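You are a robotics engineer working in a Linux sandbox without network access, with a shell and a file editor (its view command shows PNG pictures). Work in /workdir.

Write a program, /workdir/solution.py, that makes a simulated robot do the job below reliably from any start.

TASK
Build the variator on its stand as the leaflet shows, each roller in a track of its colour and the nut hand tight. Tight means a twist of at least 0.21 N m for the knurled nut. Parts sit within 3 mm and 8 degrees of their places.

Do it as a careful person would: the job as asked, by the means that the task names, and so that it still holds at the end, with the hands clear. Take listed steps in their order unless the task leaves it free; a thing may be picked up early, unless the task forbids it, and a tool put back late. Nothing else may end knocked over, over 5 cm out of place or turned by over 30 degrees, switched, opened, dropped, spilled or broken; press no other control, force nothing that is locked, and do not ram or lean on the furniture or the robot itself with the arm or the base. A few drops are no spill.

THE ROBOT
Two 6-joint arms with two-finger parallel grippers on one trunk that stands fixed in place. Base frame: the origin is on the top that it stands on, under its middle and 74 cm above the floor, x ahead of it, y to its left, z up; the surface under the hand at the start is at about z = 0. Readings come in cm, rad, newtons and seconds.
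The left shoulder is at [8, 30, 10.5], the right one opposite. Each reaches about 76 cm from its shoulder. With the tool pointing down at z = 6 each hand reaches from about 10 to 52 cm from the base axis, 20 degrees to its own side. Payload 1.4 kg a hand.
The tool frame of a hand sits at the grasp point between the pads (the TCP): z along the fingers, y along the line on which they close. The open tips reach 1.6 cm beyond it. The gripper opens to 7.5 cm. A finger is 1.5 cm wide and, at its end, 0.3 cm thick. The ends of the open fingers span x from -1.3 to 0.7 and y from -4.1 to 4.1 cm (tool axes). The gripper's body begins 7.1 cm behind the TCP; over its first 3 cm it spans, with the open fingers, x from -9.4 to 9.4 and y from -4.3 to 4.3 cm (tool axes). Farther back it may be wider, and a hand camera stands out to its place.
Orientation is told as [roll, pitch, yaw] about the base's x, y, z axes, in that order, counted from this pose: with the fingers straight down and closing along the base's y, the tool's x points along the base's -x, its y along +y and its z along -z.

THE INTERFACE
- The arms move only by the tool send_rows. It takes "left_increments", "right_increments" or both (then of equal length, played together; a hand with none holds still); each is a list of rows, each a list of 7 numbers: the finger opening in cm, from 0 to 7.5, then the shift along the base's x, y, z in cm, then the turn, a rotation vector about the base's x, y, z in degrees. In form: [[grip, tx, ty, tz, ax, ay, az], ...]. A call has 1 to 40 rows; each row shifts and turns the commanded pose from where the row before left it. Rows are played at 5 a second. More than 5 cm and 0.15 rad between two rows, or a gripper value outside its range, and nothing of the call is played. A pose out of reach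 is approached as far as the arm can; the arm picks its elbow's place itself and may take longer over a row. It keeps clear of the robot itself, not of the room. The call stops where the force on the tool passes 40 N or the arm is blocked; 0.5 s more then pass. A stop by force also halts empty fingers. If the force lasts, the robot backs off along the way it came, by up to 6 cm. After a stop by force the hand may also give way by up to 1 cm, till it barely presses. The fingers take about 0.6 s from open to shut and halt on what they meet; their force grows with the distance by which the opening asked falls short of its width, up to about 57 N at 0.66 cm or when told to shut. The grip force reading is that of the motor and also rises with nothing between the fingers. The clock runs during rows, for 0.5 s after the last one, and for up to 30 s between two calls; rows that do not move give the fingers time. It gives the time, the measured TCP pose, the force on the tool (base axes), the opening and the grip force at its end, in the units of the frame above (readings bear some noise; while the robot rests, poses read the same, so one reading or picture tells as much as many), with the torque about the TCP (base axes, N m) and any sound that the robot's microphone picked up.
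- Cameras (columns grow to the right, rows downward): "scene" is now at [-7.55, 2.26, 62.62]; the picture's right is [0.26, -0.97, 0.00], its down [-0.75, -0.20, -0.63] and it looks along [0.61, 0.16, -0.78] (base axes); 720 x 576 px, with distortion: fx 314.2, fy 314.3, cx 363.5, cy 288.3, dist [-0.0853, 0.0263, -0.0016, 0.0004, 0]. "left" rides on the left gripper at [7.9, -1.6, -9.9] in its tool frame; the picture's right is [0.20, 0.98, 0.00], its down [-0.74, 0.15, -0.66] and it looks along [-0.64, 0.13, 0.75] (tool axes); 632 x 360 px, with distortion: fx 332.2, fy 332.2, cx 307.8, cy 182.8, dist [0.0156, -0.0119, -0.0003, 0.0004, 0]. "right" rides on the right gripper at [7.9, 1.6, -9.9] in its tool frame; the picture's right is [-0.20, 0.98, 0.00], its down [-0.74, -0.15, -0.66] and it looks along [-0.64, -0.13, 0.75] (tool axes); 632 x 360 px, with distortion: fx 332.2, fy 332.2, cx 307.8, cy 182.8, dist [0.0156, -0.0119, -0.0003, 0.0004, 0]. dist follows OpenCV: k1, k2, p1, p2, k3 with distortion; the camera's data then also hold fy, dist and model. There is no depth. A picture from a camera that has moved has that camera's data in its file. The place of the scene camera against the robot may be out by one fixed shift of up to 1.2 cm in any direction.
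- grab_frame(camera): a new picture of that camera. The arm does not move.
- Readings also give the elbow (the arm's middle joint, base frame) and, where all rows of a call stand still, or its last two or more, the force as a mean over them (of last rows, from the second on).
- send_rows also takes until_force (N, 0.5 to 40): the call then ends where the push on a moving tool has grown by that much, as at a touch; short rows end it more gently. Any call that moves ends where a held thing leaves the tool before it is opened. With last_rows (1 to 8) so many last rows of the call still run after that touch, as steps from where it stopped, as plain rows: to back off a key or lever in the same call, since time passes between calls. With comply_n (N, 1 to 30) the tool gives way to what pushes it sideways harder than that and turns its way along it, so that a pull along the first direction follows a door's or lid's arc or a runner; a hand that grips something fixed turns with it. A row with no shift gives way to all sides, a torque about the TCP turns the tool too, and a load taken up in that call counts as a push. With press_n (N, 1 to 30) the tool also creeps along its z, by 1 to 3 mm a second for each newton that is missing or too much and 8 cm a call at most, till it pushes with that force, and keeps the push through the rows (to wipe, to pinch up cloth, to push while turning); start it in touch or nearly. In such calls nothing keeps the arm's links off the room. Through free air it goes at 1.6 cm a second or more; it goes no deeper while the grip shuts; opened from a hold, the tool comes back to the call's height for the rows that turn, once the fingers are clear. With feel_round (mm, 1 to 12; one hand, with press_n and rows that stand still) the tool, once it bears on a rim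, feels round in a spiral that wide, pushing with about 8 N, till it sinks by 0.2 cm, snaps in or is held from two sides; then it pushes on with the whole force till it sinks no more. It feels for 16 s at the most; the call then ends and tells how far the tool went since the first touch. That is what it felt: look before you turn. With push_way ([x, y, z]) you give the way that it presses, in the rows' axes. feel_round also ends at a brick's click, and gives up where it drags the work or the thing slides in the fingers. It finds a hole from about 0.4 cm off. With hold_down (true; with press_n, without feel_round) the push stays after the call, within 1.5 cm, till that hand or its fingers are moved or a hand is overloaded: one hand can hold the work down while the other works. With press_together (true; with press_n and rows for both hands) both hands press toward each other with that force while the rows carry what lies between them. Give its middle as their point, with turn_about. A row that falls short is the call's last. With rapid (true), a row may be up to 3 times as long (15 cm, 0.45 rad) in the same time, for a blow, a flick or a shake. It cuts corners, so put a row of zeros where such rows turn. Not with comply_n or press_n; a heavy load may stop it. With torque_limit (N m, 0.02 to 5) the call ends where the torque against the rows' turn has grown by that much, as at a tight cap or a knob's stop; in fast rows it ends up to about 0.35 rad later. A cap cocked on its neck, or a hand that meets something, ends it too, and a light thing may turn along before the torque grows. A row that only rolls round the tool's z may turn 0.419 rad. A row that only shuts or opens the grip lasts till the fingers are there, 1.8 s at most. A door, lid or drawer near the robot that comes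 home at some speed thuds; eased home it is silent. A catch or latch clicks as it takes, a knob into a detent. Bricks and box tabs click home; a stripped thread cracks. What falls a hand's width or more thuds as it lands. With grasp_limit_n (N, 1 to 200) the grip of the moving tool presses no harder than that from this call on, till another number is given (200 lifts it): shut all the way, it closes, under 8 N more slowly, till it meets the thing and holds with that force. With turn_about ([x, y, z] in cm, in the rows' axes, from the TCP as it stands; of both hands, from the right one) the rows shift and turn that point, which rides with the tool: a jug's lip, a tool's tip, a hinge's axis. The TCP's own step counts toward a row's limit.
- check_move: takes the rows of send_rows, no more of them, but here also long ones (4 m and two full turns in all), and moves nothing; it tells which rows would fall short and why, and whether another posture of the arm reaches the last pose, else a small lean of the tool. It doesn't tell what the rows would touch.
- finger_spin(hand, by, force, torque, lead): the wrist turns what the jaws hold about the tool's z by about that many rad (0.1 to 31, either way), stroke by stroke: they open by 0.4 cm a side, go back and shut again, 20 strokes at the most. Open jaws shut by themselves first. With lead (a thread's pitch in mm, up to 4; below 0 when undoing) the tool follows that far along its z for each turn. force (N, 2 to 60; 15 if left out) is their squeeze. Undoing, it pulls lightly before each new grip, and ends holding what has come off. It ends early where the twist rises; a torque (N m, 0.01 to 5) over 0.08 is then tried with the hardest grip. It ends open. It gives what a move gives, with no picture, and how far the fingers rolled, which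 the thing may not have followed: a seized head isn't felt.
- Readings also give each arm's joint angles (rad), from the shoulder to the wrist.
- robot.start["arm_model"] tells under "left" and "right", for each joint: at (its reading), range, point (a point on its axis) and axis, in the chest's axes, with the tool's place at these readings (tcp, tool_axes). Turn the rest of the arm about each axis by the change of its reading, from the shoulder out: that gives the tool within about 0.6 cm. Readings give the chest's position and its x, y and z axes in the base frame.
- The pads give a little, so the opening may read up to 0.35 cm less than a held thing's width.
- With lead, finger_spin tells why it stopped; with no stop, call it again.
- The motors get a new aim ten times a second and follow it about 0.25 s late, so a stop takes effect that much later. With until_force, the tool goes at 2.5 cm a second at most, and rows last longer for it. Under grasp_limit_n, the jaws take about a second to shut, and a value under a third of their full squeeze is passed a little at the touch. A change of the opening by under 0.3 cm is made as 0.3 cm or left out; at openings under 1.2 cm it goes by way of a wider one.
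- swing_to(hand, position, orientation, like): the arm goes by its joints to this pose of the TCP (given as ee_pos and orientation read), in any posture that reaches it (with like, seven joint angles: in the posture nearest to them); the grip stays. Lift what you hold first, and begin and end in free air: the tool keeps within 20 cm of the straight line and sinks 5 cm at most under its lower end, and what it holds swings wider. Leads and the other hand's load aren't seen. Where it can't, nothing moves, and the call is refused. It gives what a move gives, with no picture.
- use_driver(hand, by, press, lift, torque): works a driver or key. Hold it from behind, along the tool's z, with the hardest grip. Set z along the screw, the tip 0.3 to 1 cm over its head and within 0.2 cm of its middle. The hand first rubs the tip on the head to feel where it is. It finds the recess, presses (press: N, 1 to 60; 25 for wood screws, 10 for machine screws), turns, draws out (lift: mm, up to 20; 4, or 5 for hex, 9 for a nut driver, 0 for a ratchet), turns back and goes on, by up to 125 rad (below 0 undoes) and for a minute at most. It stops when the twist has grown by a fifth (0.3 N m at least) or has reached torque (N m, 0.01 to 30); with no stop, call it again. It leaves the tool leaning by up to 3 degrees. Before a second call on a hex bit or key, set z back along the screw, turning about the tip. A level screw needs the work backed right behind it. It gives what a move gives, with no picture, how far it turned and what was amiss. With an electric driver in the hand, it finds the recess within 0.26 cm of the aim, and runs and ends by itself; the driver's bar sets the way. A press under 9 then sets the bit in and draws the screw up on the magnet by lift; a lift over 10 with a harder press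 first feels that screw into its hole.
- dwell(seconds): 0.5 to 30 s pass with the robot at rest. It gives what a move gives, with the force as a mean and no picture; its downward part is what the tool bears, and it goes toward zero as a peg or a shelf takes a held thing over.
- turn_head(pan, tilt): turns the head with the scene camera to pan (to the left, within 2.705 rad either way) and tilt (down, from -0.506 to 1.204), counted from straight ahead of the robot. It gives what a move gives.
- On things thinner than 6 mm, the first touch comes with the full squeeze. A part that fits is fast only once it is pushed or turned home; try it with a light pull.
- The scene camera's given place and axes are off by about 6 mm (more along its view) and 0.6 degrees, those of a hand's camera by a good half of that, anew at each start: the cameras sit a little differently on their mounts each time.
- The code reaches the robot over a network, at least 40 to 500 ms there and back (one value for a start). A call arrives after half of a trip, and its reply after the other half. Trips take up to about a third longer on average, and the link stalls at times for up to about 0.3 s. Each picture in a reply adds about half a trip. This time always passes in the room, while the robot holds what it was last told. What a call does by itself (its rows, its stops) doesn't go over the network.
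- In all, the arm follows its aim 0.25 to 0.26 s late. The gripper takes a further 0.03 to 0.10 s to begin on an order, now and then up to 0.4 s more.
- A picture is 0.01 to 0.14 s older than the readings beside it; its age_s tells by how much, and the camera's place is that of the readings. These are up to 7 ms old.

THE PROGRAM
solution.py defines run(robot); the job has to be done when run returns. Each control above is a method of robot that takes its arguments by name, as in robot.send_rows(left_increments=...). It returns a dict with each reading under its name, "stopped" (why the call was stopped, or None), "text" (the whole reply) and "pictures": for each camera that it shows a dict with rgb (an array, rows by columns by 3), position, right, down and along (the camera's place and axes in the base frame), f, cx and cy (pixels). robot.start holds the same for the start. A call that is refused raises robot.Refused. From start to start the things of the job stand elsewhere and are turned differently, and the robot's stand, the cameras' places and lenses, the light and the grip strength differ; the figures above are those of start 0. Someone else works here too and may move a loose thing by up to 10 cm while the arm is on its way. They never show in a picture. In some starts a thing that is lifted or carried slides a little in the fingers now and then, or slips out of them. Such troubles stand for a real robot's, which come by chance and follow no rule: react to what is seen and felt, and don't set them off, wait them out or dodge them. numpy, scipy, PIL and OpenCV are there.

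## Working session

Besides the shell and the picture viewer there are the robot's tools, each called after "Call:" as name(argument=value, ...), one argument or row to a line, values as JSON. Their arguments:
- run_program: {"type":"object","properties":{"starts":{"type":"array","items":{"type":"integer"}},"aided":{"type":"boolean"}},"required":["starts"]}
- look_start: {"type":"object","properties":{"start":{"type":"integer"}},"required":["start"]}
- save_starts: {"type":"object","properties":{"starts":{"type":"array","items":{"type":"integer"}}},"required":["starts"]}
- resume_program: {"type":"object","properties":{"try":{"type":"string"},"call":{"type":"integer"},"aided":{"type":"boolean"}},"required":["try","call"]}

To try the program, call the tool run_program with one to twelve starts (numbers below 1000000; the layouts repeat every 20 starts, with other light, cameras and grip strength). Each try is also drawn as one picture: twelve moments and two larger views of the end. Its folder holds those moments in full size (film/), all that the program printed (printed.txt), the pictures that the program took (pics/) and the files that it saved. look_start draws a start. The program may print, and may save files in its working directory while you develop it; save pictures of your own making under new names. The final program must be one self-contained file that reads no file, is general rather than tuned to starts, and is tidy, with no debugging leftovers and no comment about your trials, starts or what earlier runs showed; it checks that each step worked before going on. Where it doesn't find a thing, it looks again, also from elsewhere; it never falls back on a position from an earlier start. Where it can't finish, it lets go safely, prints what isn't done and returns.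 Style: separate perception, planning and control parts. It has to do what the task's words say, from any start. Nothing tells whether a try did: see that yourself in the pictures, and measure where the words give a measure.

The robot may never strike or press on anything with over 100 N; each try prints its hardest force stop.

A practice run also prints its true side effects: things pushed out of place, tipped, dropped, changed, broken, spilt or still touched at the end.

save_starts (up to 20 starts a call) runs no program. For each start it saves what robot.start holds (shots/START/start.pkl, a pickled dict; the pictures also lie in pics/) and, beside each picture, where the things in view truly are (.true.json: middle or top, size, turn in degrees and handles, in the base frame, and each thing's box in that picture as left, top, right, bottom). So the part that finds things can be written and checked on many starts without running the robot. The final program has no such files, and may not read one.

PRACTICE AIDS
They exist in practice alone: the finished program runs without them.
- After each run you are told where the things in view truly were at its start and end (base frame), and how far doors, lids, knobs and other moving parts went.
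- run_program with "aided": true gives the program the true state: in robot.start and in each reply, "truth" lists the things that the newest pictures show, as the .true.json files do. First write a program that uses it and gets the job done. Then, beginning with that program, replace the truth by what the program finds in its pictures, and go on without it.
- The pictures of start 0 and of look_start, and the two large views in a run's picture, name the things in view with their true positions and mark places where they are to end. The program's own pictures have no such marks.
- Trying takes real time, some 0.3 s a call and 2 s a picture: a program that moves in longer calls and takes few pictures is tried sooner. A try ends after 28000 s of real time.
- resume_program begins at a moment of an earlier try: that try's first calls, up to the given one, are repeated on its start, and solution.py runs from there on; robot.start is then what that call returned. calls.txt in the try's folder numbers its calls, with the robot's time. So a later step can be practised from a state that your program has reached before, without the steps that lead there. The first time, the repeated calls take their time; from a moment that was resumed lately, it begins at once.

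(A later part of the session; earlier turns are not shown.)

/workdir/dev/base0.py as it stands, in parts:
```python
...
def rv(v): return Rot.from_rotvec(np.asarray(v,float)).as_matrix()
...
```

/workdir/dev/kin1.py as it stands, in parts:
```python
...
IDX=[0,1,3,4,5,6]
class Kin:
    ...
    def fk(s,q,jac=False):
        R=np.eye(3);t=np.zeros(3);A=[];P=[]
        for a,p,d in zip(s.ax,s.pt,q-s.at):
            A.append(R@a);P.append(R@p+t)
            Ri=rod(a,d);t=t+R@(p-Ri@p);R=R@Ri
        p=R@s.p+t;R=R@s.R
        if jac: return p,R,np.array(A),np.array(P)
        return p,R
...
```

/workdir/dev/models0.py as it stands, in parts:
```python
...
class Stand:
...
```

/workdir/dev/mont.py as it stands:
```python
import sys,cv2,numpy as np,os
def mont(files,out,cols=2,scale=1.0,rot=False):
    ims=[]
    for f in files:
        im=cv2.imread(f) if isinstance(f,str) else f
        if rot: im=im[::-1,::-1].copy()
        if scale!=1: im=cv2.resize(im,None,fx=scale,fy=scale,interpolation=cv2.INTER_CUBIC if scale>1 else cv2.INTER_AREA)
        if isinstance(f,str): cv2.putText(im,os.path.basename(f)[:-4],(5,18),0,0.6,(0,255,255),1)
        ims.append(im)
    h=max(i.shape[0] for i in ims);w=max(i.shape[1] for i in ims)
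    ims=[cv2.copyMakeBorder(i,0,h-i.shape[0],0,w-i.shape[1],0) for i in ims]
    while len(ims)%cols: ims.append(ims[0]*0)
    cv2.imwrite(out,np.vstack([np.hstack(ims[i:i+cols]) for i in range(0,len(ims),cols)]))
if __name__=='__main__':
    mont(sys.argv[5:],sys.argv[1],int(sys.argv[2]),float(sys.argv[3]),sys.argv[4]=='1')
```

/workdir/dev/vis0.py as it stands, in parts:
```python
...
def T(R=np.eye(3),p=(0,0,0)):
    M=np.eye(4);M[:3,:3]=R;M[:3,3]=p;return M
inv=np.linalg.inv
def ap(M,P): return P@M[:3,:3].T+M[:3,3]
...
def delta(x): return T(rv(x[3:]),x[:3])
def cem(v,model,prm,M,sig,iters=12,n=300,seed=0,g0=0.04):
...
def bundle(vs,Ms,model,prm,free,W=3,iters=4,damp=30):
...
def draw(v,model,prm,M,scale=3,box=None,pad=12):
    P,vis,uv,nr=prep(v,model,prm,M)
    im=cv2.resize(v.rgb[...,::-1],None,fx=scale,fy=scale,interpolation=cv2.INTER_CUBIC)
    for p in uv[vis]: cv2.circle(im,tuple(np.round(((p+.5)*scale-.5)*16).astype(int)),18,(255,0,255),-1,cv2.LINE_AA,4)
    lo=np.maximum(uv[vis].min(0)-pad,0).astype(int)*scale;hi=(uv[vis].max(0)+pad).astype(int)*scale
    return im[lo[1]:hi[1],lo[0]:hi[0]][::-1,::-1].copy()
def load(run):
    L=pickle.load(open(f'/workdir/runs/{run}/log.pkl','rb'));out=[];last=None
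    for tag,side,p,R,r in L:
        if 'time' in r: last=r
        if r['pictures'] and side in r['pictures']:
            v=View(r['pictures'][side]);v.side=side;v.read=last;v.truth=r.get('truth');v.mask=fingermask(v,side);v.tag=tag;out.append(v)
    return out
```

```bash
cd /workdir; ls -l --time-style=full-iso runs/005_start15/{solution.py,printed.txt,film.png}; grep -E "^step" runs/005_start15/printed.txt | cut -c1-110 | head -24;  grep -E "^go" runs/005_start15/printed.txt | awk 'NR%3==0' | cut -c1-120; cd dev; python3 - <<'EOF'
from vis0 import *
from mont import mont
V=load('005_start15')
ims=[v.rgb[...,::-1] for v in V if v.tag=='other']+[v.rgb[...,::-1] for v in V if v.tag=='grip' and v.side=='right'][2:]
mont(ims,'../tmp/a.png',2,1,True)
EOF
```

```text
-rw-r--r-- 1 agent agent 1344708 1970-01-01 00:00:00.000000000 +0000 runs/005_start15/film.png
-rw-r--r-- 1 agent agent   19306 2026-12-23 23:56:54.610101606 +0000 runs/005_start15/printed.txt
-rw-r--r-- 1 agent agent    5755 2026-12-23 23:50:44.559697248 +0000 runs/005_start15/solution.py
step0 left t 115.5 cmd [24.38  6.88 13.  ] err [ 0.32  0.14 -0.12] [0.09 0.21 0.38] F [-1.3, 0.5, 0.1] g 7.5 0
step0 left t 116.5 cmd [24.48  6.88 13.  ] err [ 0.27  0.14 -0.12] [0.16 0.13 0.4 ] F [-1.4, 1.4, -0.1] g 7.5 
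step0 left t 117.5 cmd [24.58  6.88 13.  ] err [ 0.26  0.16 -0.11] [0.16 0.13 0.28] F [-1.2, 0.4, 0.4] g 7.5 0
step0 left t 118.5 cmd [24.68  6.88 13.  ] err [ 0.27  0.13 -0.12] [0.16 0.13 0.28] F [-0.4, 1.0, -0.5] g 7.5 
step0 left t 119.4 cmd [24.58  6.88 13.  ] err [ 0.37  0.13 -0.11] [0.16 0.13 0.28] F [-1.6, -0.1, -1.1] g 7.5
step0 left t 120.4 cmd [24.48  6.88 13.  ] err [ 0.45  0.09 -0.13] [0.07 0.05 0.17] F [0.3, -0.4, 0.2] g 7.5 0
step0 left t 121.4 cmd [24.38  6.88 13.  ] err [ 0.54  0.1  -0.14] [0.16 0.13 0.17] F [1.1, -0.7, 0.0] g 7.5 0
step0 left t 122.4 cmd [24.27  6.88 13.  ] err [ 0.51  0.17 -0.21] [0.25 0.2  0.17] F [-0.6, 0.2, 0.6] g 7.5 0
step1 left t 123.3 cmd [24.27  6.98 13.  ] err [ 0.51  0.07 -0.21] [0.25 0.2  0.17] F [0.9, 0.4, 0.9] g 7.5 0.
step1 left t 124.3 cmd [24.27  7.08 13.  ] err [ 0.44  0.05 -0.26] [0.29 0.23 0.17] F [0.2, -0.4, 0.0] g 7.5 0
step1 left t 125.3 cmd [24.27  7.18 13.  ] err [ 0.46  0.   -0.25] [0.29 0.23 0.28] F [0.1, -1.0, -0.1] g 7.5 
step1 left t 126.2 cmd [24.27  7.28 13.  ] err [ 0.39  0.05 -0.21] [0.25 0.2  0.28] F [-0.1, -2.1, 0.5] g 7.5 
step1 left t 127.2 cmd [24.27  7.18 13.  ] err [ 0.39  0.14 -0.2 ] [0.25 0.2  0.28] F [-0.1, -0.6, -1.2] g 7.5
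step1 left t 128.2 cmd [24.27  7.08 13.  ] err [ 0.43  0.17 -0.13] [0.07 0.05 0.17] F [0.2, 0.7, -0.6] g 7.5 0
step1 left t 129.2 cmd [24.27  6.98 13.  ] err [ 0.46  0.22 -0.14] [0.07 0.05 0.17] F [-0.3, -0.2, -0.2] g 7.5
step1 left t 130.1 cmd [24.27  6.88 13.  ] err [ 0.5   0.2  -0.14] [0.07 0.05 0.17] F [0.2, 1.3, -0.7] g 7.5 0
step2 left t 131.1 cmd [24.27  6.88 13.1 ] err [ 0.48  0.26 -0.22] [0.2  0.16 0.17] F [1.0, 0.7, -0.7] g 7.5 0
step2 left t 132.1 cmd [24.27  6.88 13.2 ] err [ 0.51  0.19 -0.15] [0.07 0.05 0.17] F [-0.2, 0.4, -0.8] g 7.5 
step2 left t 133.1 cmd [24.27  6.88 13.3 ] err [ 0.5   0.17 -0.19] [0.07 0.05 0.17] F [0.1, 0.8, -1.1] g 7.5 0
step2 left t 134.0 cmd [24.27  6.88 13.4 ] err [ 0.53  0.28 -0.15] [0.16 0.13 0.28] F [-1.9, 2.4, -1.7] g 7.5 
step2 left t 135.0 cmd [24.27  6.88 13.3 ] err [ 0.49  0.13 -0.01] [-0.02 -0.02  0.17] F [0.7, 0.5, 0.8] g 7.5
step2 left t 135.9 cmd [24.27  6.88 13.2 ] err [ 0.46  0.17 -0.02] [0.07 0.05 0.17] F [0.8, -0.3, 0.0] g 7.5 0
step2 left t 136.9 cmd [24.27  6.88 13.1 ] err [0.45 0.13 0.02] [-0.02 -0.02  0.17] F [2.6, -1.2, 0.5] g 7.5 0
step2 left t 137.9 cmd [24.27  6.88 13.  ] err [ 0.49  0.18 -0.03] [0.07 0.05 0.17] F [0.7, -1.8, 1.0] g 7.5 0
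go left t 13.7 cmd [22.24 13.39 16.86] err [ 0.19 -0.03 -0.12] [-0.09  0.1   0.12] F [0.8, 0.6, 0.0] g 7.5 0.1 None []
go left t 31.8 cmd [30.44  8.5  15.65] err [ 0.22  0.11 -0.36] [0.06 0.32 0.26] F [0.2, 0.3, -0.6] g 7.5 0.0 None []
go left t 46.5 cmd [34.57 14.37 15.93] err [ 0.23 -0.14 -0.13] [0.   0.36 0.23] F [1.1, -0.3, 0.3] g 7.5 0.0 None []
go left t 57.8 cmd [19.75  2.38 13.63] err [0.24 0.06 0.01] [-0.21  0.16  0.57] F [0.6, 0.6, 0.6] g 7.5 0.2 None []
go left t 67.8 cmd [22.92 -4.72 13.25] err [ 0.16 -0.1  -0.09] [-0.02 -0.13  0.05] F [0.8, -2.1, 0.5] g 7.5 0.1 None []
go left t 81.7 cmd [22.16 20.36 15.86] err [ 0.42 -0.06 -0.26] [ 0.08 -0.    0.47] F [1.0, -1.6, 1.2] g 7.5 0.1 None []
go left t 99.6 cmd [29.74  1.58 12.59] err [ 0.38  0.02 -0.25] [ 0.1   0.35 -0.22] F [0.3, -0.1, -0.4] g 7.5 0.0 None []
go left t 114.5 cmd [24.27  6.88 13.  ] err [ 0.39  0.14 -0.13] [0.09 0.21 0.66] F [0.3, -0.5, -0.4] g 7.5 0.1 None []
go left t 143.5 cmd [30.   29.69 16.  ] err [ 0.5   0.24 -0.09] [-0.41 -0.02  0.22] F [-0.1, -0.8, -0.6] g 5.0 0.0 None 
go left t 148.3 cmd [30.   29.69 16.  ] err [ 0.5   0.23 -0.09] [-0.41 -0.02  0.22] F [0.5, -0.2, 0.3] g 0.0 45.7 None [
go right t 156.9 cmd [19.57  8.05 15.29] err [-0.04 -0.11 -0.11] [-0.02  0.03  0.32] F [0.2, -0.7, -0.6] g 7.5 0.1 None 
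go right t 175.3 cmd [20.08  2.62 14.45] err [ 0.07 -0.01 -0.19] [-0.04  0.21 -0.06] F [0.4, 0.5, 0.0] g 7.5 0.2 None []
go right t 191.1 cmd [ 24.82 -11.73  14.54] err [-0.22 -0.05 -0.26] [-0.15  0.03  0.39] F [0.4, 1.2, 0.7] g 7.5 0.1 None
go right t 199.4 cmd [28.04 -8.15 16.51] err [-0.   -0.13 -0.19] [-0.29 -0.05 -0.14] F [0.9, 0.9, 0.3] g 7.5 0.1 None []
go right t 211.8 cmd [19.13 -5.46 14.33] err [ 0.08 -0.22 -0.04] [-0.19 -0.4  -0.48] F [0.4, -1.0, -0.7] g 7.5 0.0 None 
go right t 227.6 cmd [ 21.45 -12.75  14.43] err [ 0.02 -0.12 -0.08] [-0.05  0.03 -0.41] F [0.7, 0.6, 0.6] g 7.5 0.1 None
go right t 247.5 cmd [30.21 -4.3  17.  ] err [-0.09 -0.1  -0.01] [-0.38  0.25 -0.47] F [0.1, -0.1, 0.6] g 7.5 0.0 None [
go right t 267.1 cmd [29.31 -2.34 15.96] err [-0.15 -0.13 -0.04] [-0.4   0.05 -0.48] F [0.7, 0.7, -0.3] g 7.5 0.1 None [
go right t 300.8 cmd [ 30.  -29.7  16. ] err [-0.28 -0.37  0.06] [ 0.07  0.38 -0.02] F [-0.4, -0.1, 0.4] g 7.5 0.0 None 
go right t 305.8 cmd [ 30.  -29.7  16. ] err [-0.27 -0.35 -0.04] [ 0.07  0.38 -0.02] F [-0.3, 0.6, -0.4] g 1.99 0.0 None
go left t 312.3 cmd [30. 12. 17.] err [ 0.39 -0.01 -0.16] [-0.29  0.49  0.14] F [1.4, -0.7, 1.2] g 2.01 0.1 None []
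go right t 325.2 cmd [32. -8. 15.] err [-0.23 -0.17  0.05] [ 0.28  0.11 -0.03] F [-0.2, 0.0, -0.2] g 3.02 0.0 None []
```

View /workdir/tmp/a.png

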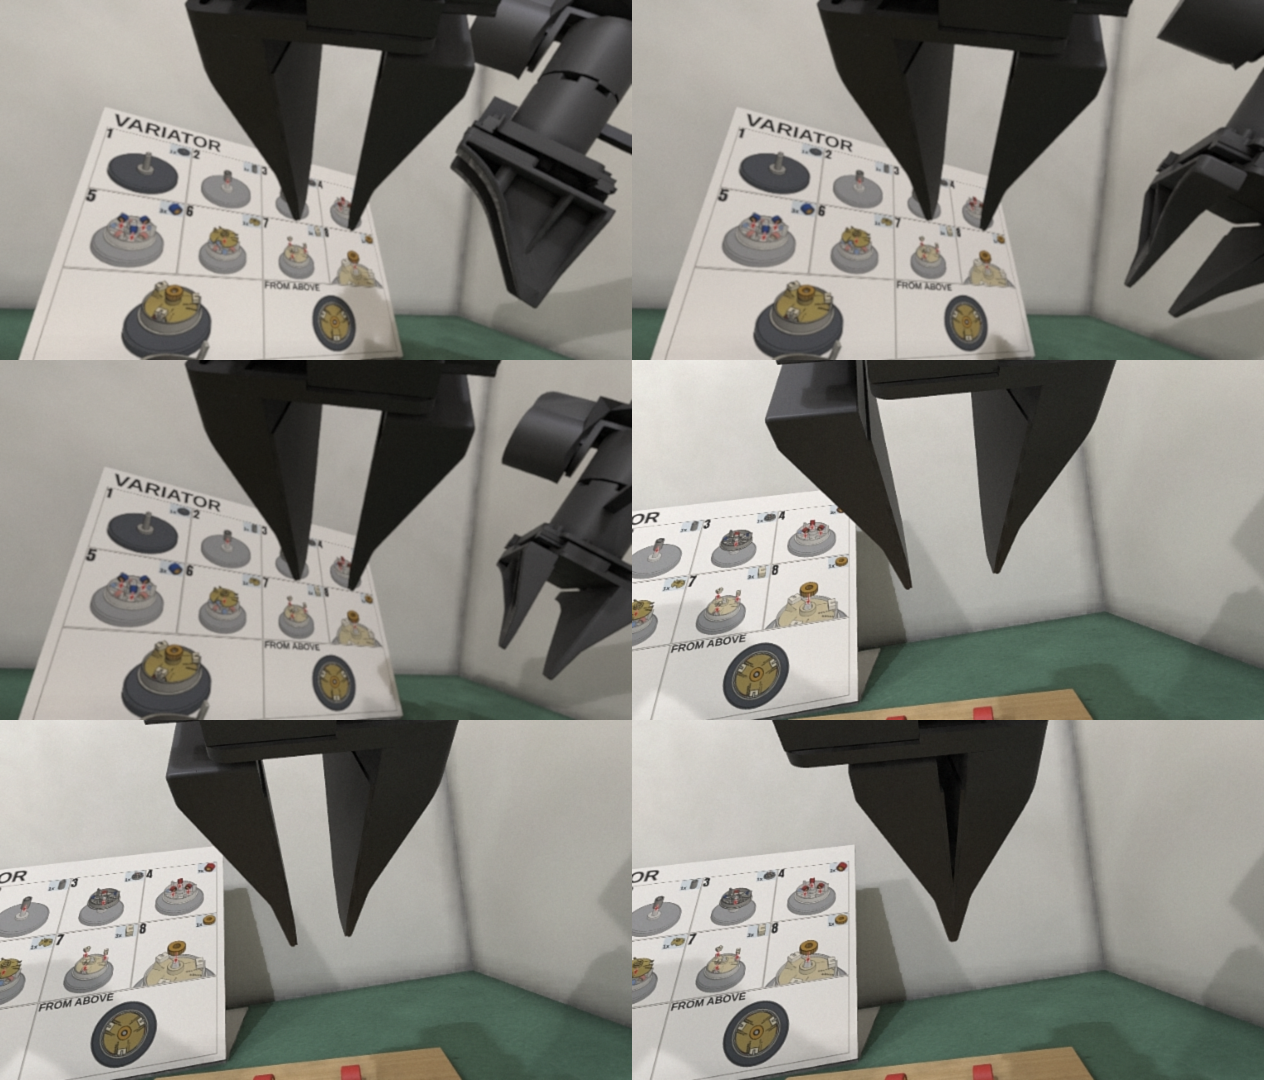

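```bash
cd /workdir/dev; cat > f4.py <<'EOF'
from models0 import *
from mont import mont
V=[v for v in load('005_start15') if v.tag in('stand','step')]
model=Stand;prm=dict(Stand.prm);prm.update({'r0': 7.5, 'z1': 1.664, 'r2': 7.2, 'z2': 1.95, 'rc': 1.845, 'zc': 2.82, 'rs': 0.737, 'rt': 0.609, 'rp': 0.495, 'zt': 9.2})
Ms=[]
for v in V:
    best=max((cem(v,model,prm,inv(v.pose)@T(p=[27.5,2.8,0]),[1,1,.7,.03,.03,0],iters=16,n=200,seed=k) for k in range(3)),key=lambda x:x[1])
    Ms.append(best[0]);print(round(best[1],2),end=' ')
for W in (4,3,2): Ms,prm=bundle(V,Ms,model,prm,[k for k in prm if k not in('r1','z0','zs')],W,3)
for v,M in zip(V,Ms):
    Wd=v.pose@M
    if v.tag=='stand': print(v.side[0],Wd[:3,3],np.degrees(Wd[:2,2]),end=' | ')
pickle.dump((Ms,prm),open('../tmp/Ms3.pkl','wb'))
mont([draw(v,model,prm,M,1.5 and 1) for v,M in list(zip(V,Ms))[:46:3]],'../tmp/a.png',4)
EOF
time python3 f4.py
```

```text
0.65 0.59 0.64 0.69 0.64 0.61 0.61 0.63 0.6 0.62 0.67 0.63 0.62 0.65 0.65 0.65 0.64 0.65 0.62 0.63 0.68 0.64 0.63 0.64 0.66 0.63 0.65 0.66 0.65 0.65 0.63 0.65 0.66 0.67 0.65 0.64 0.68 0.65 0.66 0.73 0.65 0.64 0.67 0.71 0.72 0.66 0.65 0.65 0.65 0.65 0.66 0.65 0.64 0.62 0.62 0.62 0.65 0.65 0.65 0.65 0.65 0.65 0.65 0.65 0.64 0.65 0.65 0.65 0.65 0.65 med res 0.2626369920499062 {'r0': 7.462, 'z0': 0.0, 'r1': 7.5, 'z1': 1.532, 'r2': 7.134, 'z2': 2.026, 'rc': 1.831, 'zc': 2.832, 'rs': 0.718, 'zs': 8.0, 'rt': 0.612, 'rp': 0.506, 'zt': 9.044}
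med res 0.24995519566313396 {'r0': 7.476, 'z0': 0.0, 'r1': 7.5, 'z1': 1.51, 'r2': 7.116, 'z2': 1.978, 'rc': 1.83, 'zc': 2.806, 'rs': 0.718, 'zs': 8.0, 'rt': 0.612, 'rp': 0.498, 'zt': 9.05}
med res 0.24704426760939377 {'r0': 7.487, 'z0': 0.0, 'r1': 7.5, 'z1': 1.491, 'r2': 7.104, 'z2': 1.935, 'rc': 1.828, 'zc': 2.783, 'rs': 0.718, 'zs': 8.0, 'rt': 0.613, 'rp': 0.491, 'zt': 9.044}
l [27.99  4.2  -0.2 ] [ 1.43 -1.82] | l [27.95  4.71 -0.57] [ 1.39 -2.4 ] | l [28.6   4.48 -0.42] [ 0.83 -2.4 ] | l [27.39  3.98 -0.01] [ 2.21 -1.85] | l [27.62  4.2  -0.2 ] [ 1.82 -2.07] | l [27.28  3.45 -0.83] [ 3.07 -1.38] | l [28.07  4.49 -0.23] [ 1.15 -2.18] | l [27.1   3.43 -0.55] [ 3.17 -1.55] | l [27.62  3.72 -0.86] [ 2.62 -1.94] | l [27.64  4.33 -0.63] [ 2.13 -2.18] | l [27.77  4.26 -0.19] [ 1.89 -2.24] | l [28.21  4.42 -0.62] [ 1.55 -2.44] | l [27.61  4.48 -0.17] [ 1.87 -2.14] | l [27.82  4.2   0.58] [ 1.69 -2.12] | l [27.52  4.12  0.18] [ 2.49 -2.28] | l [27.29  3.94  0.11] [ 2.75 -2.15] | l [26.87  3.45 -0.72] [ 3.82 -1.62] | l [27.64  4.4   0.41] [ 1.57 -2.06] | l [28.47  4.42 -0.04] [ 1.17 -2.  ] | l [27.57  3.8  -0.02] [ 2.7 -1.7] | l [27.36  3.81  0.51] [ 2.55 -1.99] | l [27.77  4.13 -1.25] [ 2.66 -2.28] | r [27.68  3.11  0.48] [ 0.55 -1.59] | r [27.8   2.81  0.32] [ 0.68 -0.12] | r [28.11  2.81  0.3 ] [ 0.46 -0.13] | r [27.69  3.17  0.5 ] [ 0.62 -1.11] | r [27.94  2.94  0.48] [ 0.76 -0.81] | r [27.61  3.11  0.4 ] [ 1.17 -0.58] | r [28.1   3.01  0.37] [ 0.64 -0.49] | r [27.98  2.82  0.11] [0.94 0.23] | r [27.58  3.1   0.3 ] [ 0.34 -0.24] | r [27.58  2.98  0.28] [ 0.7  -0.39] | r [27.53  2.57  0.35] [-0.12 -0.17] | r [27.59  2.98  0.38] [-0.02 -0.89] | r [27.32  2.52  0.27] [0.43 0.26] | r [27.8   3.03  0.22] [ 0.45 -0.09] | r [27.45  2.86  0.35] [-0.13 -0.56] | r [27.76  2.36  0.25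] [ 0.28 -0.02] | r [27.28  2.9   0.25] [ 0.71 -0.52] | r [27.46  2.7   0.37] [-0.36 -0.67] | r [27.48  3.18  0.33] [ 0.39 -0.91] | r [27.36  2.81  0.36] [-0.12 -0.63] | r [27.19  2.93  0.3 ] [0.46 0.16] | r [27.56  2.68  0.33] [-0.11 -0.53] | 
real	1m21.702s
user	1m21.053s
sys	0m0.776s
```

View /workdir/tmp/a.png

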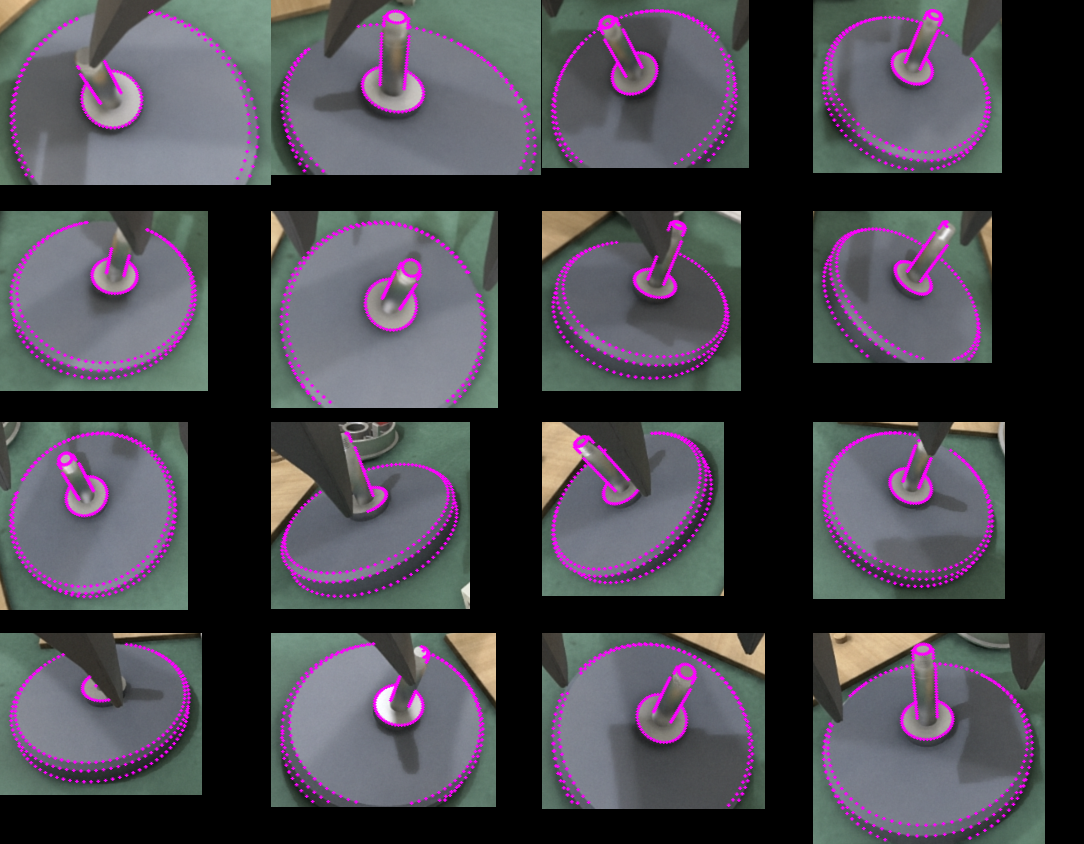

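```bash
cd /workdir/dev; cat > k2.py <<'EOF'
from models0 import *
exec(open('kin1.py').read())
from scipy.optimize import least_squares
DOWN=np.diag([-1.,1,-1])
def ori2R(o): return Rot.from_euler('xyz',o).as_matrix()@DOWN
L=pickle.load(open('/workdir/runs/005_start15/log.pkl','rb'))
start=pickle.load(open('/workdir/shots/15/start.pkl','rb'))
Ms,prm=pickle.load(open('../tmp/Ms3.pkl','rb'))
D=[];hist={'left':[],'right':[]};i=0
for tag,side,p,R,r in L:
    if 'time' in r: hist[side].append(r)
    elif tag in('stand','step'):
        pic=r['pictures'][side];Rc=Rot.from_matrix(np.c_[pic['right'],pic['down'],pic['along']]).as_matrix()
        h=hist[side];q=np.array(h[-1][side+'_joint angles'])[IDX];qp=np.array(h[-2][side+'_joint angles'])[IDX]
        D.append(dict(side=side,tag=tag,cam=T(Rc,pic['position']),q=q,dq=q-qp,M=Ms[i],tcp=T(ori2R(h[-1][side+'_orientation']),h[-1][side+'_ee_pos'])));i+=1
if __name__=='__main__':
  for side in('left','right'):
    K=Kin(start,side);d=[x for x in D if x['side']==side and x['tag']=='stand']
    print('fk-read',np.array([K.fk(x['q'])[0]-x['tcp'][:3,3] for x in d]).std(0),np.array([K.fk(x['q'])[0]-x['tcp'][:3,3] for x in d]).mean(0),'mount',np.array([(inv(x['tcp'])@x['cam'])[:3,3] for x in d]).mean(0),np.array([(inv(x['tcp'])@x['cam'])[:3,3] for x in d]).std(0))
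    for use in ('om','omg','omb','omgb','omgbs','omgbt'):
        def res(z):
            out=[]
            for x in d:
                p,R,A,P=K.fk(x['q'],True)
                com=p-12*R[:,2];tq=np.einsum('ij,ij->i',np.cross(com-P,[0,0,-1.]),A)/30
                dq=z[:6]+('g' in use)*z[12:18]*tq+('b' in use)*z[18:24]*np.clip(x['dq']/0.02,-1,1)+('s' in use)*z[27:33]*(x['q']-K.at)+('t' in use)*z[27:33]*np.tanh(tq*30/1.0)
                p2,R2=K.fk(x['q']+dq)
                W=T(R2,p2)@inv(T(R,p))@x['cam']@delta(z[6:12])@x['M']
                out+=list((ap(W,np.array([0,0,3.]))-[27.5,2.8,3.0]-z[24:27])/0.05)+list(W[:2,2]/0.003)
            return np.r_[out,z[:6]/0.04,z[6:9]/.3,z[9:12]/.006,z[12:18]/.03,z[18:24]/.02,z[24:27]/[.03,.03,.2],z[27:33]/.02]
        r=least_squares(res,np.zeros(33));e=r.fun[:5*len(d)].reshape(-1,5)*[.05,.05,.05,.172,.172];z=r.x
        print(side,use,'rms',np.sqrt((e**2).mean(0)).round(3).tolist(),'\n   off',np.degrees(z[:6]),'mount',z[6:9],np.degrees(z[9:12]),'g',np.degrees(z[12:18]),'b',np.degrees(z[18:24]),z[24:27],'s',np.degrees(z[27:33]))
EOF
time python3 k2.py
```

```text
fk-read [0.03 0.02 0.03] [-0.01 -0.02  0.01] mount [  7.88  -1.68 -10.07] [0.07 0.05 0.02]
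left om rms [0.093, 0.084, 0.177, 0.423, 0.301] 
   off [ 1.6  -0.07 -0.78 -1.76 -0.33 -0.85] mount [ 0.15  0.35 -0.7 ] [-0.37 -0.13 -0.14] g [-0.  0. -0. -0. -0.  0.] b [-0.  0. -0.  0. -0. -0.] [ 0.25 -0.32  1.18] s [0. 0. 0. 0. 0. 0.]
left omg rms [0.111, 0.059, 0.127, 0.393, 0.338] 
   off [ 1.58 -1.83  2.42 -2.93 -0.35 -0.9 ] mount [ 0.14  0.48 -0.75] [-0.27 -0.12 -0.13] g [ 0.    1.26 -1.74  1.12 -0.38 -2.57] b [ 0.  0.  0.  0. -0.  0.] [ 0.14 -0.18  0.84] s [0. 0. 0. 0. 0. 0.]
left omb rms [0.099, 0.072, 0.156, 0.353, 0.29] 
   off [ 1.61 -0.58  0.3  -2.4  -0.28 -0.91] mount [ 0.14  0.4  -0.7 ] [-0.29 -0.14 -0.16] g [ 0.  0.  0. -0.  0. -0.] b [ 0.04  0.2  -0.12 -0.08  0.04  0.07] [ 0.18 -0.22  0.97] s [0. 0. 0. 0. 0. 0.]
left omgb rms [0.108, 0.065, 0.128, 0.371, 0.321] 
   off [ 1.59 -1.69  1.69 -2.65 -0.31 -0.89] mount [ 0.14  0.42 -0.68] [-0.28 -0.13 -0.15] g [ 0.    1.01 -1.08  0.55 -0.47 -1.51] b [ 0.06  0.04 -0.09 -0.09  0.01  0.02] [ 0.14 -0.17  0.87] s [0. 0. 0. 0. 0. 0.]
left omgbs rms [0.052, 0.07, 0.128, 0.39, 0.299] 
   off [ 0.47 -1.86  1.46 -2.24 -0.32 -0.97] mount [ 0.14  0.32 -0.54] [-0.04 -0.12 -0.11] g [ 0.    0.85 -0.87  0.81  0.98 -1.13] b [-0.07  0.05 -0.07 -0.12 -0.01 -0.39] [ 0.07 -0.09  0.91] s [ 1.28  0.4  -0.06 -0.08  0.59  0.24]
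left omgbt rms [0.099, 0.064, 0.128, 0.357, 0.327] 
   off [ 1.63 -1.29  1.45 -2.57 -0.27 -0.83] mount [ 0.14  0.44 -0.68] [-0.4  -0.15 -0.16] g [ 0.    0.96 -1.26  1.67  0.51 -0.7 ] b [ 0.03  0.04 -0.09 -0.11 -0.02 -0.52] [ 0.13 -0.17  0.91] s [ 0.   -0.32  0.36 -0.14 -0.24 -0.72]
fk-read [0.03 0.02 0.02] [-0.   -0.02  0.02] mount [ 7.88  1.65 -9.93] [0.03 0.03 0.01]
right om rms [0.061, 0.065, 0.074, 0.176, 0.147] 
   off [ 0.11  0.    1.04 -0.87 -0.14 -2.39] mount [-0.23 -0.04 -0.22] [-0.24  0.03  0.02] g [ 0. -0. -0. -0.  0. -0.] b [-0. -0.  0. -0. -0.  0.] [-0.02 -0.04  0.02] s [0. 0. 0. 0. 0. 0.]
right omg rms [0.056, 0.061, 0.069, 0.164, 0.13] 
   off [ 0.12 -0.41  1.16 -0.96 -0.14 -2.4 ] mount [-0.23 -0.08 -0.16] [-0.15  0.02  0.02] g [0.   0.3  0.04 0.59 0.15 1.17] b [ 0.  0.  0.  0. -0. -0.] [-0.03 -0.05 -0.07] s [0. 0. 0. 0. 0. 0.]
right omb rms [0.05, 0.051, 0.069, 0.157, 0.136] 
   off [ 0.15  0.08  0.69 -0.62 -0.1  -2.34] mount [-0.23  0.01 -0.23] [-0.23  0.03  0.03] g [-0. -0.  0.  0. -0. -0.] b [-0.1   0.05  0.05 -0.03 -0.02 -0.04] [-0.01 -0.01  0.16] s [0. 0. 0. 0. 0. 0.]
right omgb rms [0.05, 0.05, 0.066, 0.147, 0.127] 
   off [ 0.15 -0.22  0.66 -0.72 -0.11 -2.36] mount [-0.23 -0.01 -0.19] [-0.18  0.02  0.02] g [ 0.    0.22  0.23 -0.02  0.09  0.09] b [-0.09  0.05  0.05 -0.02 -0.02 -0.08] [-0.02 -0.03  0.09] s [0. 0. 0. 0. 0. 0.]
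right omgbs rms [0.039, 0.043, 0.065, 0.148, 0.12] 
   off [ 0.76 -0.45  1.09 -0.88 -0.13 -2.46] mount [-0.24  0.05 -0.27] [-0.26  0.04  0.04] g [ 0.    0.43 -0.14 -0.12 -0.68 -0.92] b [-0.03  0.04  0.06 -0.02  0.02  0.18] [-0.01 -0.01  0.11] s [-0.65 -0.38 -0.12 -0.   -0.55 -0.3 ]
right omgbt rms [0.048, 0.048, 0.065, 0.145, 0.123] 
   off [ 0.16 -0.12  0.4  -0.58 -0.1  -2.35] mount [-0.24 -0.03 -0.18] [-0.22  0.03  0.03] g [0.   0.16 0.25 0.48 0.65 0.46] b [-0.08  0.05  0.06 -0.02 -0.02 -0.12] [-0.02 -0.02  0.13] s [ 0.   -0.03  0.1  -0.07 -0.09 -0.13]
real	0m20.262s
user	0m20.224s
sys	0m0.124s
```

```bash
cd /workdir/dev; cat > k3.py <<'EOF'
from k2 import *
for side in('left','right'):
    K=Kin(start,side);d=[x for x in D if x['side']==side and x['tag']=='stand']
    for use in ('om','omB','omBgb','omBgbf'):
        def res(z):
            out=[]
            for x in d:
                p,R,A,P=K.fk(x['q'],True)
                com=p-12*R[:,2];tq=np.einsum('ij,ij->i',np.cross(com-P,[0,0,-1.]),A)/30
                dq=z[:6]+('g' in use)*z[12:18]*tq+('b' in use)*z[18:24]*np.clip(x['dq']/0.02,-1,1)
                p2,R2=K.fk(x['q']+dq)
                B=T(p=K.pt[0])@T(rv(np.r_[z[27:29],0]*('B' in use)))@T(p=-K.pt[0])
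                M=x['M'].copy();M[2,3]*=1+z[29]*('f' in use)
                W=B@T(R2,p2)@inv(T(R,p))@x['cam']@delta(z[6:12])@M
                out+=list((ap(W,np.array([0,0,3.]))-[27.5,2.8,3.0]-z[24:27])/0.05)+list(W[:2,2]/0.003)
            return np.r_[out,z[:6]/0.04,z[6:9]/.3,z[9:12]/.006,z[12:18]/.03,z[18:24]/.02,z[24:27]/[.1,.1,.3],z[27:30]/.02]
        r=least_squares(res,np.zeros(30),loss='soft_l1');e=r.fun[:5*len(d)].reshape(-1,5)*[.05,.05,.05,.172,.172];z=r.x
        print(side,use,'med',np.median(np.abs(e),0).round(3).tolist(),'\n   off',np.degrees(z[:6]),'mount',z[6:9],np.degrees(z[9:12]),'g',np.degrees(z[12:18]),'b',np.degrees(z[18:24]),z[24:27],'B',np.degrees(z[27:29]),z[29].round(4))
        if side=='left' and use=='omB':
            for x,ee in zip(d,e): print('     ',ee,x['q'],(inv(x['tcp'])@x['cam'])[:3,3],x['M'][:3,3])
EOF
time python3 k3.py
```

```text
left om med [0.026, 0.06, 0.067, 0.215, 0.311] 
   off [ 2.34  0.18 -0.57 -2.44 -0.32 -0.85] mount [ 0.08  0.16 -0.38] [-0.25 -0.04 -0.02] g [-0. -0. -0.  0.  0.  0.] b [ 0. -0. -0. -0. -0. -0.] [ 0.16 -0.96  0.67] B [0. 0.] 0.0
left omB med [0.013, 0.036, 0.03, 0.095, 0.117] 
   off [ 1.97  1.03 -0.26 -2.92 -1.03 -0.71] mount [ 0.15  0.18 -0.34] [-0.17 -0.11 -0.11] g [-0. -0. -0.  0.  0.  0.] b [ 0. -0. -0. -0.  0. -0.] [ 0.14 -1.04  0.45] B [ 0.11 -1.25] 0.0
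      [-0.01 -0.05 -0.01  0.01  0.11] [ 1.06  0.02  1.82  0.93  1.79 -1.44] [  7.81  -1.61 -10.08] [-8.41 -7.63 23.16]
      [-0.02  0.05 -0.05  0.03 -0.24] [ 1.03 -0.22  1.87  1.36  1.65 -1.22] [  7.81  -1.65 -10.08] [ 6.04 -8.82 30.18]
      [-0.01 -0.03 -0.05  0.1  -0.4 ] [ 1.33 -0.33  2.14  1.1   1.84 -0.92] [  7.82  -1.58 -10.07] [  6.45 -10.33  26.55]
      [0.09 0.04 0.   0.01 0.16] [ 0.73  0.25  1.45  1.17  1.47 -1.27] [  7.83  -1.63 -10.07] [-11.25  -8.6   23.77]
      [-0.    0.   -0.01 -0.05  0.04] [ 0.86  0.09  1.64  1.17  1.67 -0.83] [  7.84  -1.64 -10.1 ] [-6.78 -8.83 25.3 ]
      [ 0.08  0.01 -0.03  0.01  0.13] [ 0.4  -0.3   2.03  1.01  1.4  -0.74] [  7.82  -1.67 -10.07] [-12.68  -8.54  29.66]
      [-0.   -0.02 -0.01 -0.13  0.  ] [ 1.08 -0.04  1.76  1.25  1.77 -0.69] [  7.85  -1.65 -10.08] [-0.26 -8.87 28.  ]
      [ 0.04 -0.06 -0.02  0.2   0.02] [ 0.46 -0.13  1.86  0.97  1.25 -1.22] [  7.75  -1.66 -10.01] [-11.71 -10.21  27.35]
      [-0.01 -0.04 -0.03  0.02 -0.19] [ 0.68 -0.36  2.15  0.83  1.61 -0.42] [  7.81  -1.7  -10.07] [-9.94 -9.46 25.12]
      [-0.05 -0.02 -0.02 -0.09 -0.04] [ 0.85 -0.2   1.83  1.29  1.57  0.63] [  7.91  -1.72 -10.1 ] [-3.12 -8.94 31.03]
      [-0.05 -0.03 -0.03  0.14  0.08] [ 1.05 -0.02  1.8   1.01  1.48  0.  ] [  7.88  -1.72 -10.07] [ 9.33 -9.59 22.23]
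      [-0.02 -0.04  0.    0.04 -0.23] [ 1.2  -0.41  2.1   0.95  1.62 -0.02] [  7.81  -1.68 -10.06] [  9.84 -11.1   26.76]
      [ 0.03  0.04 -0.01 -0.2   0.22] [0.95 0.05 1.54 1.29 1.35 0.51] [  7.89  -1.74 -10.07] [10.5  -6.35 30.25]
      [-0.    0.01  0.06 -0.03  0.24] [1.03 0.48 1.19 1.35 1.53 0.62] [  7.9   -1.72 -10.05] [11.27 -6.38 22.98]
      [ 0.03  0.07  0.04  0.12 -0.09] [0.76 0.35 1.38 1.44 1.47 0.87] [  7.94  -1.67 -10.09] [ 0.48 -7.52 24.9 ]
      [-0.    0.04  0.02  0.13  0.03] [0.67 0.33 1.42 1.43 1.33 0.68] [  7.98  -1.74 -10.05] [ 0.52 -6.99 25.8 ]
      [-0.01  0.1   0.05  0.36 -0.18] [ 0.26 -0.26  1.95  1.34  1.28  0.08] [  7.92  -1.74 -10.05] [-10.91 -11.45  30.99]
      [-0.07 -0.09  0.12 -0.45  0.09] [1.   0.38 1.05 1.42 1.52 1.28] [  7.97  -1.72 -10.08] [14.06 -5.11 31.66]
      [-0.01 -0.04  0.09 -0.25 -0.01] [ 1.28 -0.13  1.84  1.    1.87  1.23] [  7.89  -1.71 -10.06] [ 9.24 -6.79 30.72]
      [0.03 0.03 0.02 0.04 0.16] [0.69 0.2  1.65 1.07 1.44 1.37] [  7.99  -1.67 -10.06] [ 5.94 -6.67 22.43]
      [ 0.01 -0.02  0.08 -0.12 -0.03] [0.68 0.57 1.04 1.44 1.36 1.38] [  7.96  -1.66 -10.07] [10.38 -6.31 25.26]
      [ 0.01  0.06 -0.09  0.03 -0.41] [ 0.78 -0.63  2.22  1.05  1.52  0.66] [  7.92  -1.79 -10.01] [ -2.84 -11.    31.2 ]
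left omBgb med [0.009, 0.016, 0.01, 0.079, 0.099] 
   off [ 1.78  0.09  0.9  -3.43 -1.13 -0.74] mount [ 0.15  0.23 -0.37] [ 0.07 -0.08 -0.09] g [ 0.    0.65 -0.52  1.37  1.17 -0.41] b [-0.1  -0.02 -0.02  0.01 -0.06  0.05] [ 0.14 -0.9   0.33] B [ 0.13 -1.31] 0.0
left omBgbf med [0.009, 0.016, 0.012, 0.081, 0.098] 
   off [ 1.78  0.09  0.87 -3.4  -1.13 -0.74] mount [ 0.15  0.23 -0.4 ] [ 0.08 -0.07 -0.09] g [-0.    0.65 -0.51  1.38  1.19 -0.42] b [-0.1  -0.02 -0.02  0.02 -0.06  0.04] [ 0.14 -0.9   0.34] B [ 0.14 -1.31] 0.001
right om med [0.032, 0.041, 0.069, 0.087, 0.085] 
   off [ 0.13 -0.15  1.15 -0.84 -0.09 -2.41] mount [-0.24 -0.02 -0.24] [-0.23  0.03  0.04] g [-0.  0. -0. -0. -0. -0.] b [ 0. -0. -0.  0. -0. -0.] [-0.05 -0.1   0.05] B [0. 0.] 0.0
right omB med [0.034, 0.027, 0.023, 0.068, 0.074] 
   off [-0.23 -0.15  0.57 -0.31 -0.7  -2.28] mount [-0.25 -0.04 -0.22] [-0.24  0.04  0.05] g [-0. -0.  0.  0.  0.  0.] b [-0. -0. -0.  0. -0.  0.] [-0.05 -0.08  0.26] B [-0.46 -0.57] 0.0
right omBgb med [0.02, 0.016, 0.011, 0.034, 0.058] 
   off [-0.24 -0.6   0.96 -0.32 -0.67 -2.26] mount [-0.25  0.01 -0.25] [-0.09  0.01  0.03] g [-0.    0.43 -0.41  0.7   0.83  0.27] b [-0.08  0.    0.01 -0.02 -0.04 -0.05] [-0.06 -0.13  0.32] B [-0.38 -0.61] 0.0
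right omBgbf med [0.02, 0.016, 0.011, 0.034, 0.059] 
   off [-0.24 -0.6   0.99 -0.33 -0.67 -2.26] mount [-0.25  0.01 -0.23] [-0.09  0.01  0.03] g [-0.    0.43 -0.41  0.7   0.82  0.27] b [-0.08  0.    0.01 -0.02 -0.04 -0.05] [-0.06 -0.13  0.32] B [-0.37 -0.61] -0.0008
real	0m56.549s
user	0m47.392s
sys	0m0.136s
```

```bash
cd /workdir/dev; cat > g1.py <<'EOF'
from vis0 import *
from mont import mont
V=load('005_start15')
G=[v for v in V if v.tag=='grip' and v.side=='right'];O=[v for v in V if v.tag=='other']
def br(v,box,s):
    x0,y0,x1,y1=box;im=(255*(v.rgb[y0:y1,x0:x1,::-1]/255.)**0.55).astype(np.uint8)
    im=cv2.resize(im,None,fx=s,fy=s,interpolation=cv2.INTER_CUBIC)
    for x in range((x0+19)//20*20,x1,20): cv2.line(im,(int((x-x0+.5)*s),0),(int((x-x0+.5)*s),8),(0,0,255));cv2.putText(im,str(x),(int((x-x0)*s)-12,20),0,.35,(0,0,255))
    for y in range((y0+19)//20*20,y1,20): cv2.line(im,(0,int((y-y0+.5)*s)),(8,int((y-y0+.5)*s)),(0,0,255));cv2.putText(im,str(y),(10,int((y-y0)*s)+4),0,.35,(0,0,255))
    return im
cv2.imwrite('../tmp/a.png',np.hstack([br(G[2],(130,110,450,360),3),br(O[0],(0,40,200,290),3)]))
EOF
python3 g1.py
```

```text
(no output)
```

View /workdir/tmp/a.png

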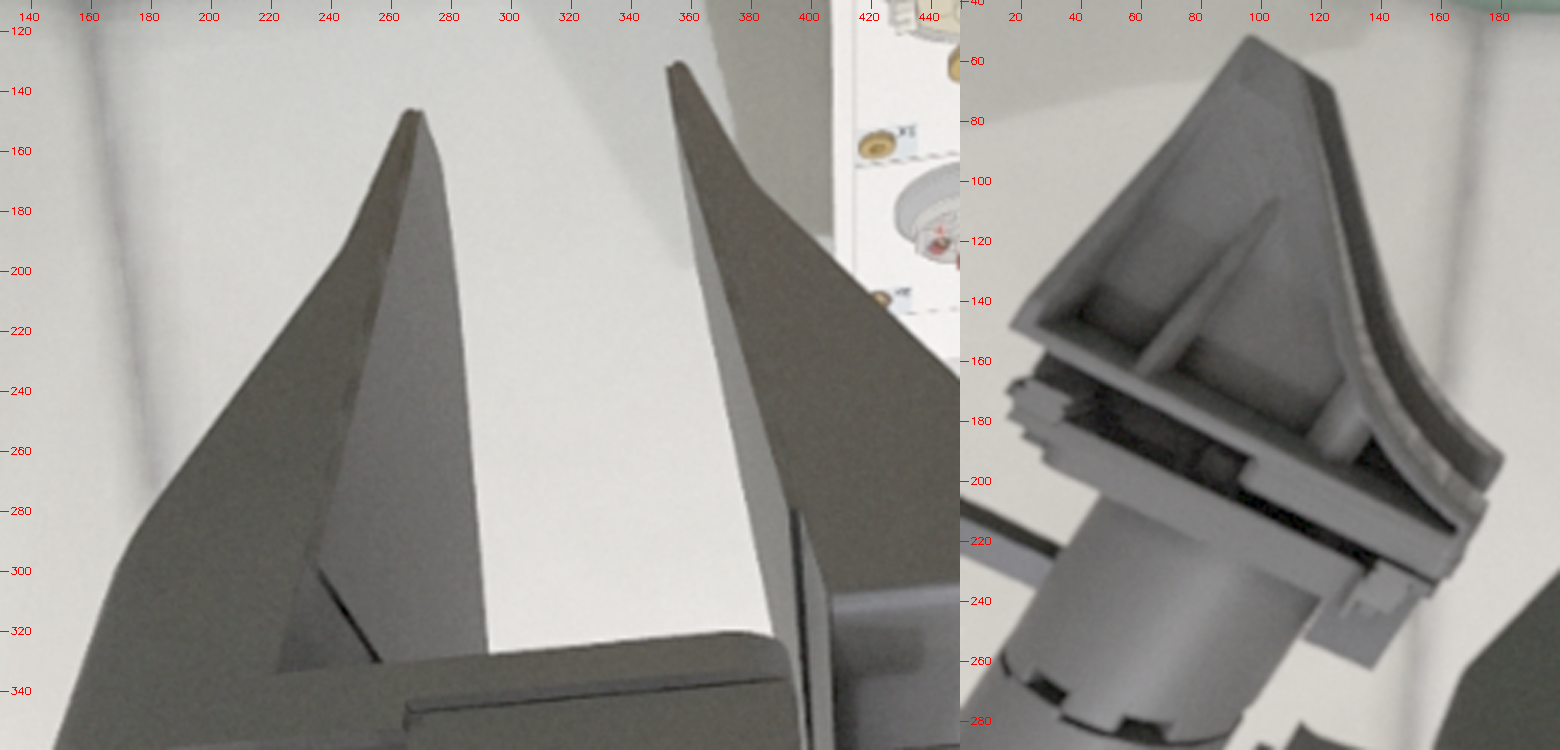

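```bash
cd /workdir/dev; cat > g2.py <<'EOF'
from vis0 import *
DOWN=np.diag([-1.,1,-1])
def ori2R(o): return Rot.from_euler('xyz',o).as_matrix()@DOWN
V=load('005_start15')
G=[v for v in V if v.tag=='grip' and v.side=='right'];O=[v for v in V if v.tag=='other']
def tcp(v,s): return T(ori2R(v.read[s+'_orientation']),v.read[s+'_ee_pos'])
v=G[2];C=inv(tcp(v,'right'))@v.pose@delta(np.r_[-.25,.01,-.25,np.radians([-.09,.01,.03])]);print(C,v.read['right_grip_width'])
def hit(v,C,uv,ax,val):
    d=C[:3,:3]@np.r_[(np.array(uv)-v.c)/v.f,1];return C[:3,3]+d*(val-C[ax,3])/d[ax]
for uv in [(269.5,147),(276.5,165),(280,195),(284,240),(292,326),(263,175),(252,225),(236,298)]: print(uv,hit(v,C,uv,1,-1.7))
# stereo for tip corners and outer corners
def tri(a,b,g):
    da=C[:3,:3]@np.r_[(np.array(a)-v.c)/v.f,1];db=C[:3,:3]@np.r_[(np.array(b)-v.c)/v.f,1]
    o=C[:3,3];M=np.diag([1,-1,1.])
    s=np.linalg.lstsq(np.c_[da,-M@db],M@o-o,rcond=None)[0]
    return o+s[0]*da,M@(o+s[1]*db)
print('tip inner',tri((269.5,146.5),(352,131.5),3.4))
print('tip outer',tri((264,146.5),(357.5,130),3.4))
print('knee outer',tri((245,191),(381,170),3.4))
v=O[0];C=inv(tcp(v,'right'))@v.pose
print(C[:3,3])
for uv in [(96,51),(113,62),(116,90),(124,130),(135,170),(150,198),(168,215),(70,86),(45,113),(19,143),(16,148),(160,232),(138,262)]: print(uv,hit(v,C,uv,1,1.8),hit(v,C,uv,1,3.5))
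EOF
python3 g2.py
```

```text
[[ -0.2   -0.74  -0.64   8.13]
 [  0.98  -0.15  -0.13   1.41]
 [ -0.    -0.66   0.75 -10.15]
 [  0.     0.     0.     1.  ]] 3.4
(269.5, 147) [ 0.73 -1.7   1.13]
(276.5, 165) [-0.33 -1.7   1.26]
(280, 195) [-1.17 -1.7   0.23]
(284, 240) [-2.2 -1.7 -1.4]
(292, 326) [-4.01 -1.7  -4.15]
(263, 175) [ 0.95 -1.7  -0.93]
(252, 225) [ 1.19 -1.7  -3.53]
(236, 298) [ 1.41 -1.7  -6.01]
tip inner (array([ 0.7 , -1.72,  1.22]), array([ 0.72, -1.72,  1.23]))
tip outer (array([ 0.75, -1.94,  1.22]), array([ 0.75, -1.94,  1.22]))
knee outer (array([ 0.62, -2.44, -1.26]), array([ 0.61, -2.44, -1.27]))
[-6.81 28.53  2.24]
(96, 51) [0.41 1.8  3.27] [-0.05  3.5   3.21]
(113, 62) [-0.73  1.8   3.3 ] [-1.11  3.5   3.23]
(116, 90) [-1.82  1.8   1.81] [-2.14  3.5   1.84]
(124, 130) [-3.62  1.8  -0.24] [-3.82  3.5  -0.09]
(135, 170) [-5.67  1.8  -2.3 ] [-5.75  3.5  -2.01]
(150, 198) [-7.59  1.8  -3.54] [-7.54  3.5  -3.18]
(168, 215) [-9.34  1.8  -4.02] [-9.18  3.5  -3.62]
(70, 86) [0.44 1.8  0.39] [-0.02  3.5   0.51]
(45, 113) [ 0.68  1.8  -1.96] [ 0.21  3.5  -1.69]
(19, 143) [ 0.87  1.8  -4.45] [ 0.38  3.5  -4.03]
(16, 148) [ 0.84  1.8  -4.82] [ 0.35  3.5  -4.37]
(160, 232) [-9.56  1.8  -5.43] [-9.39  3.5  -4.95]
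(138, 262) [-9.46  1.8  -8.17] [-9.3   3.5  -7.51]
```

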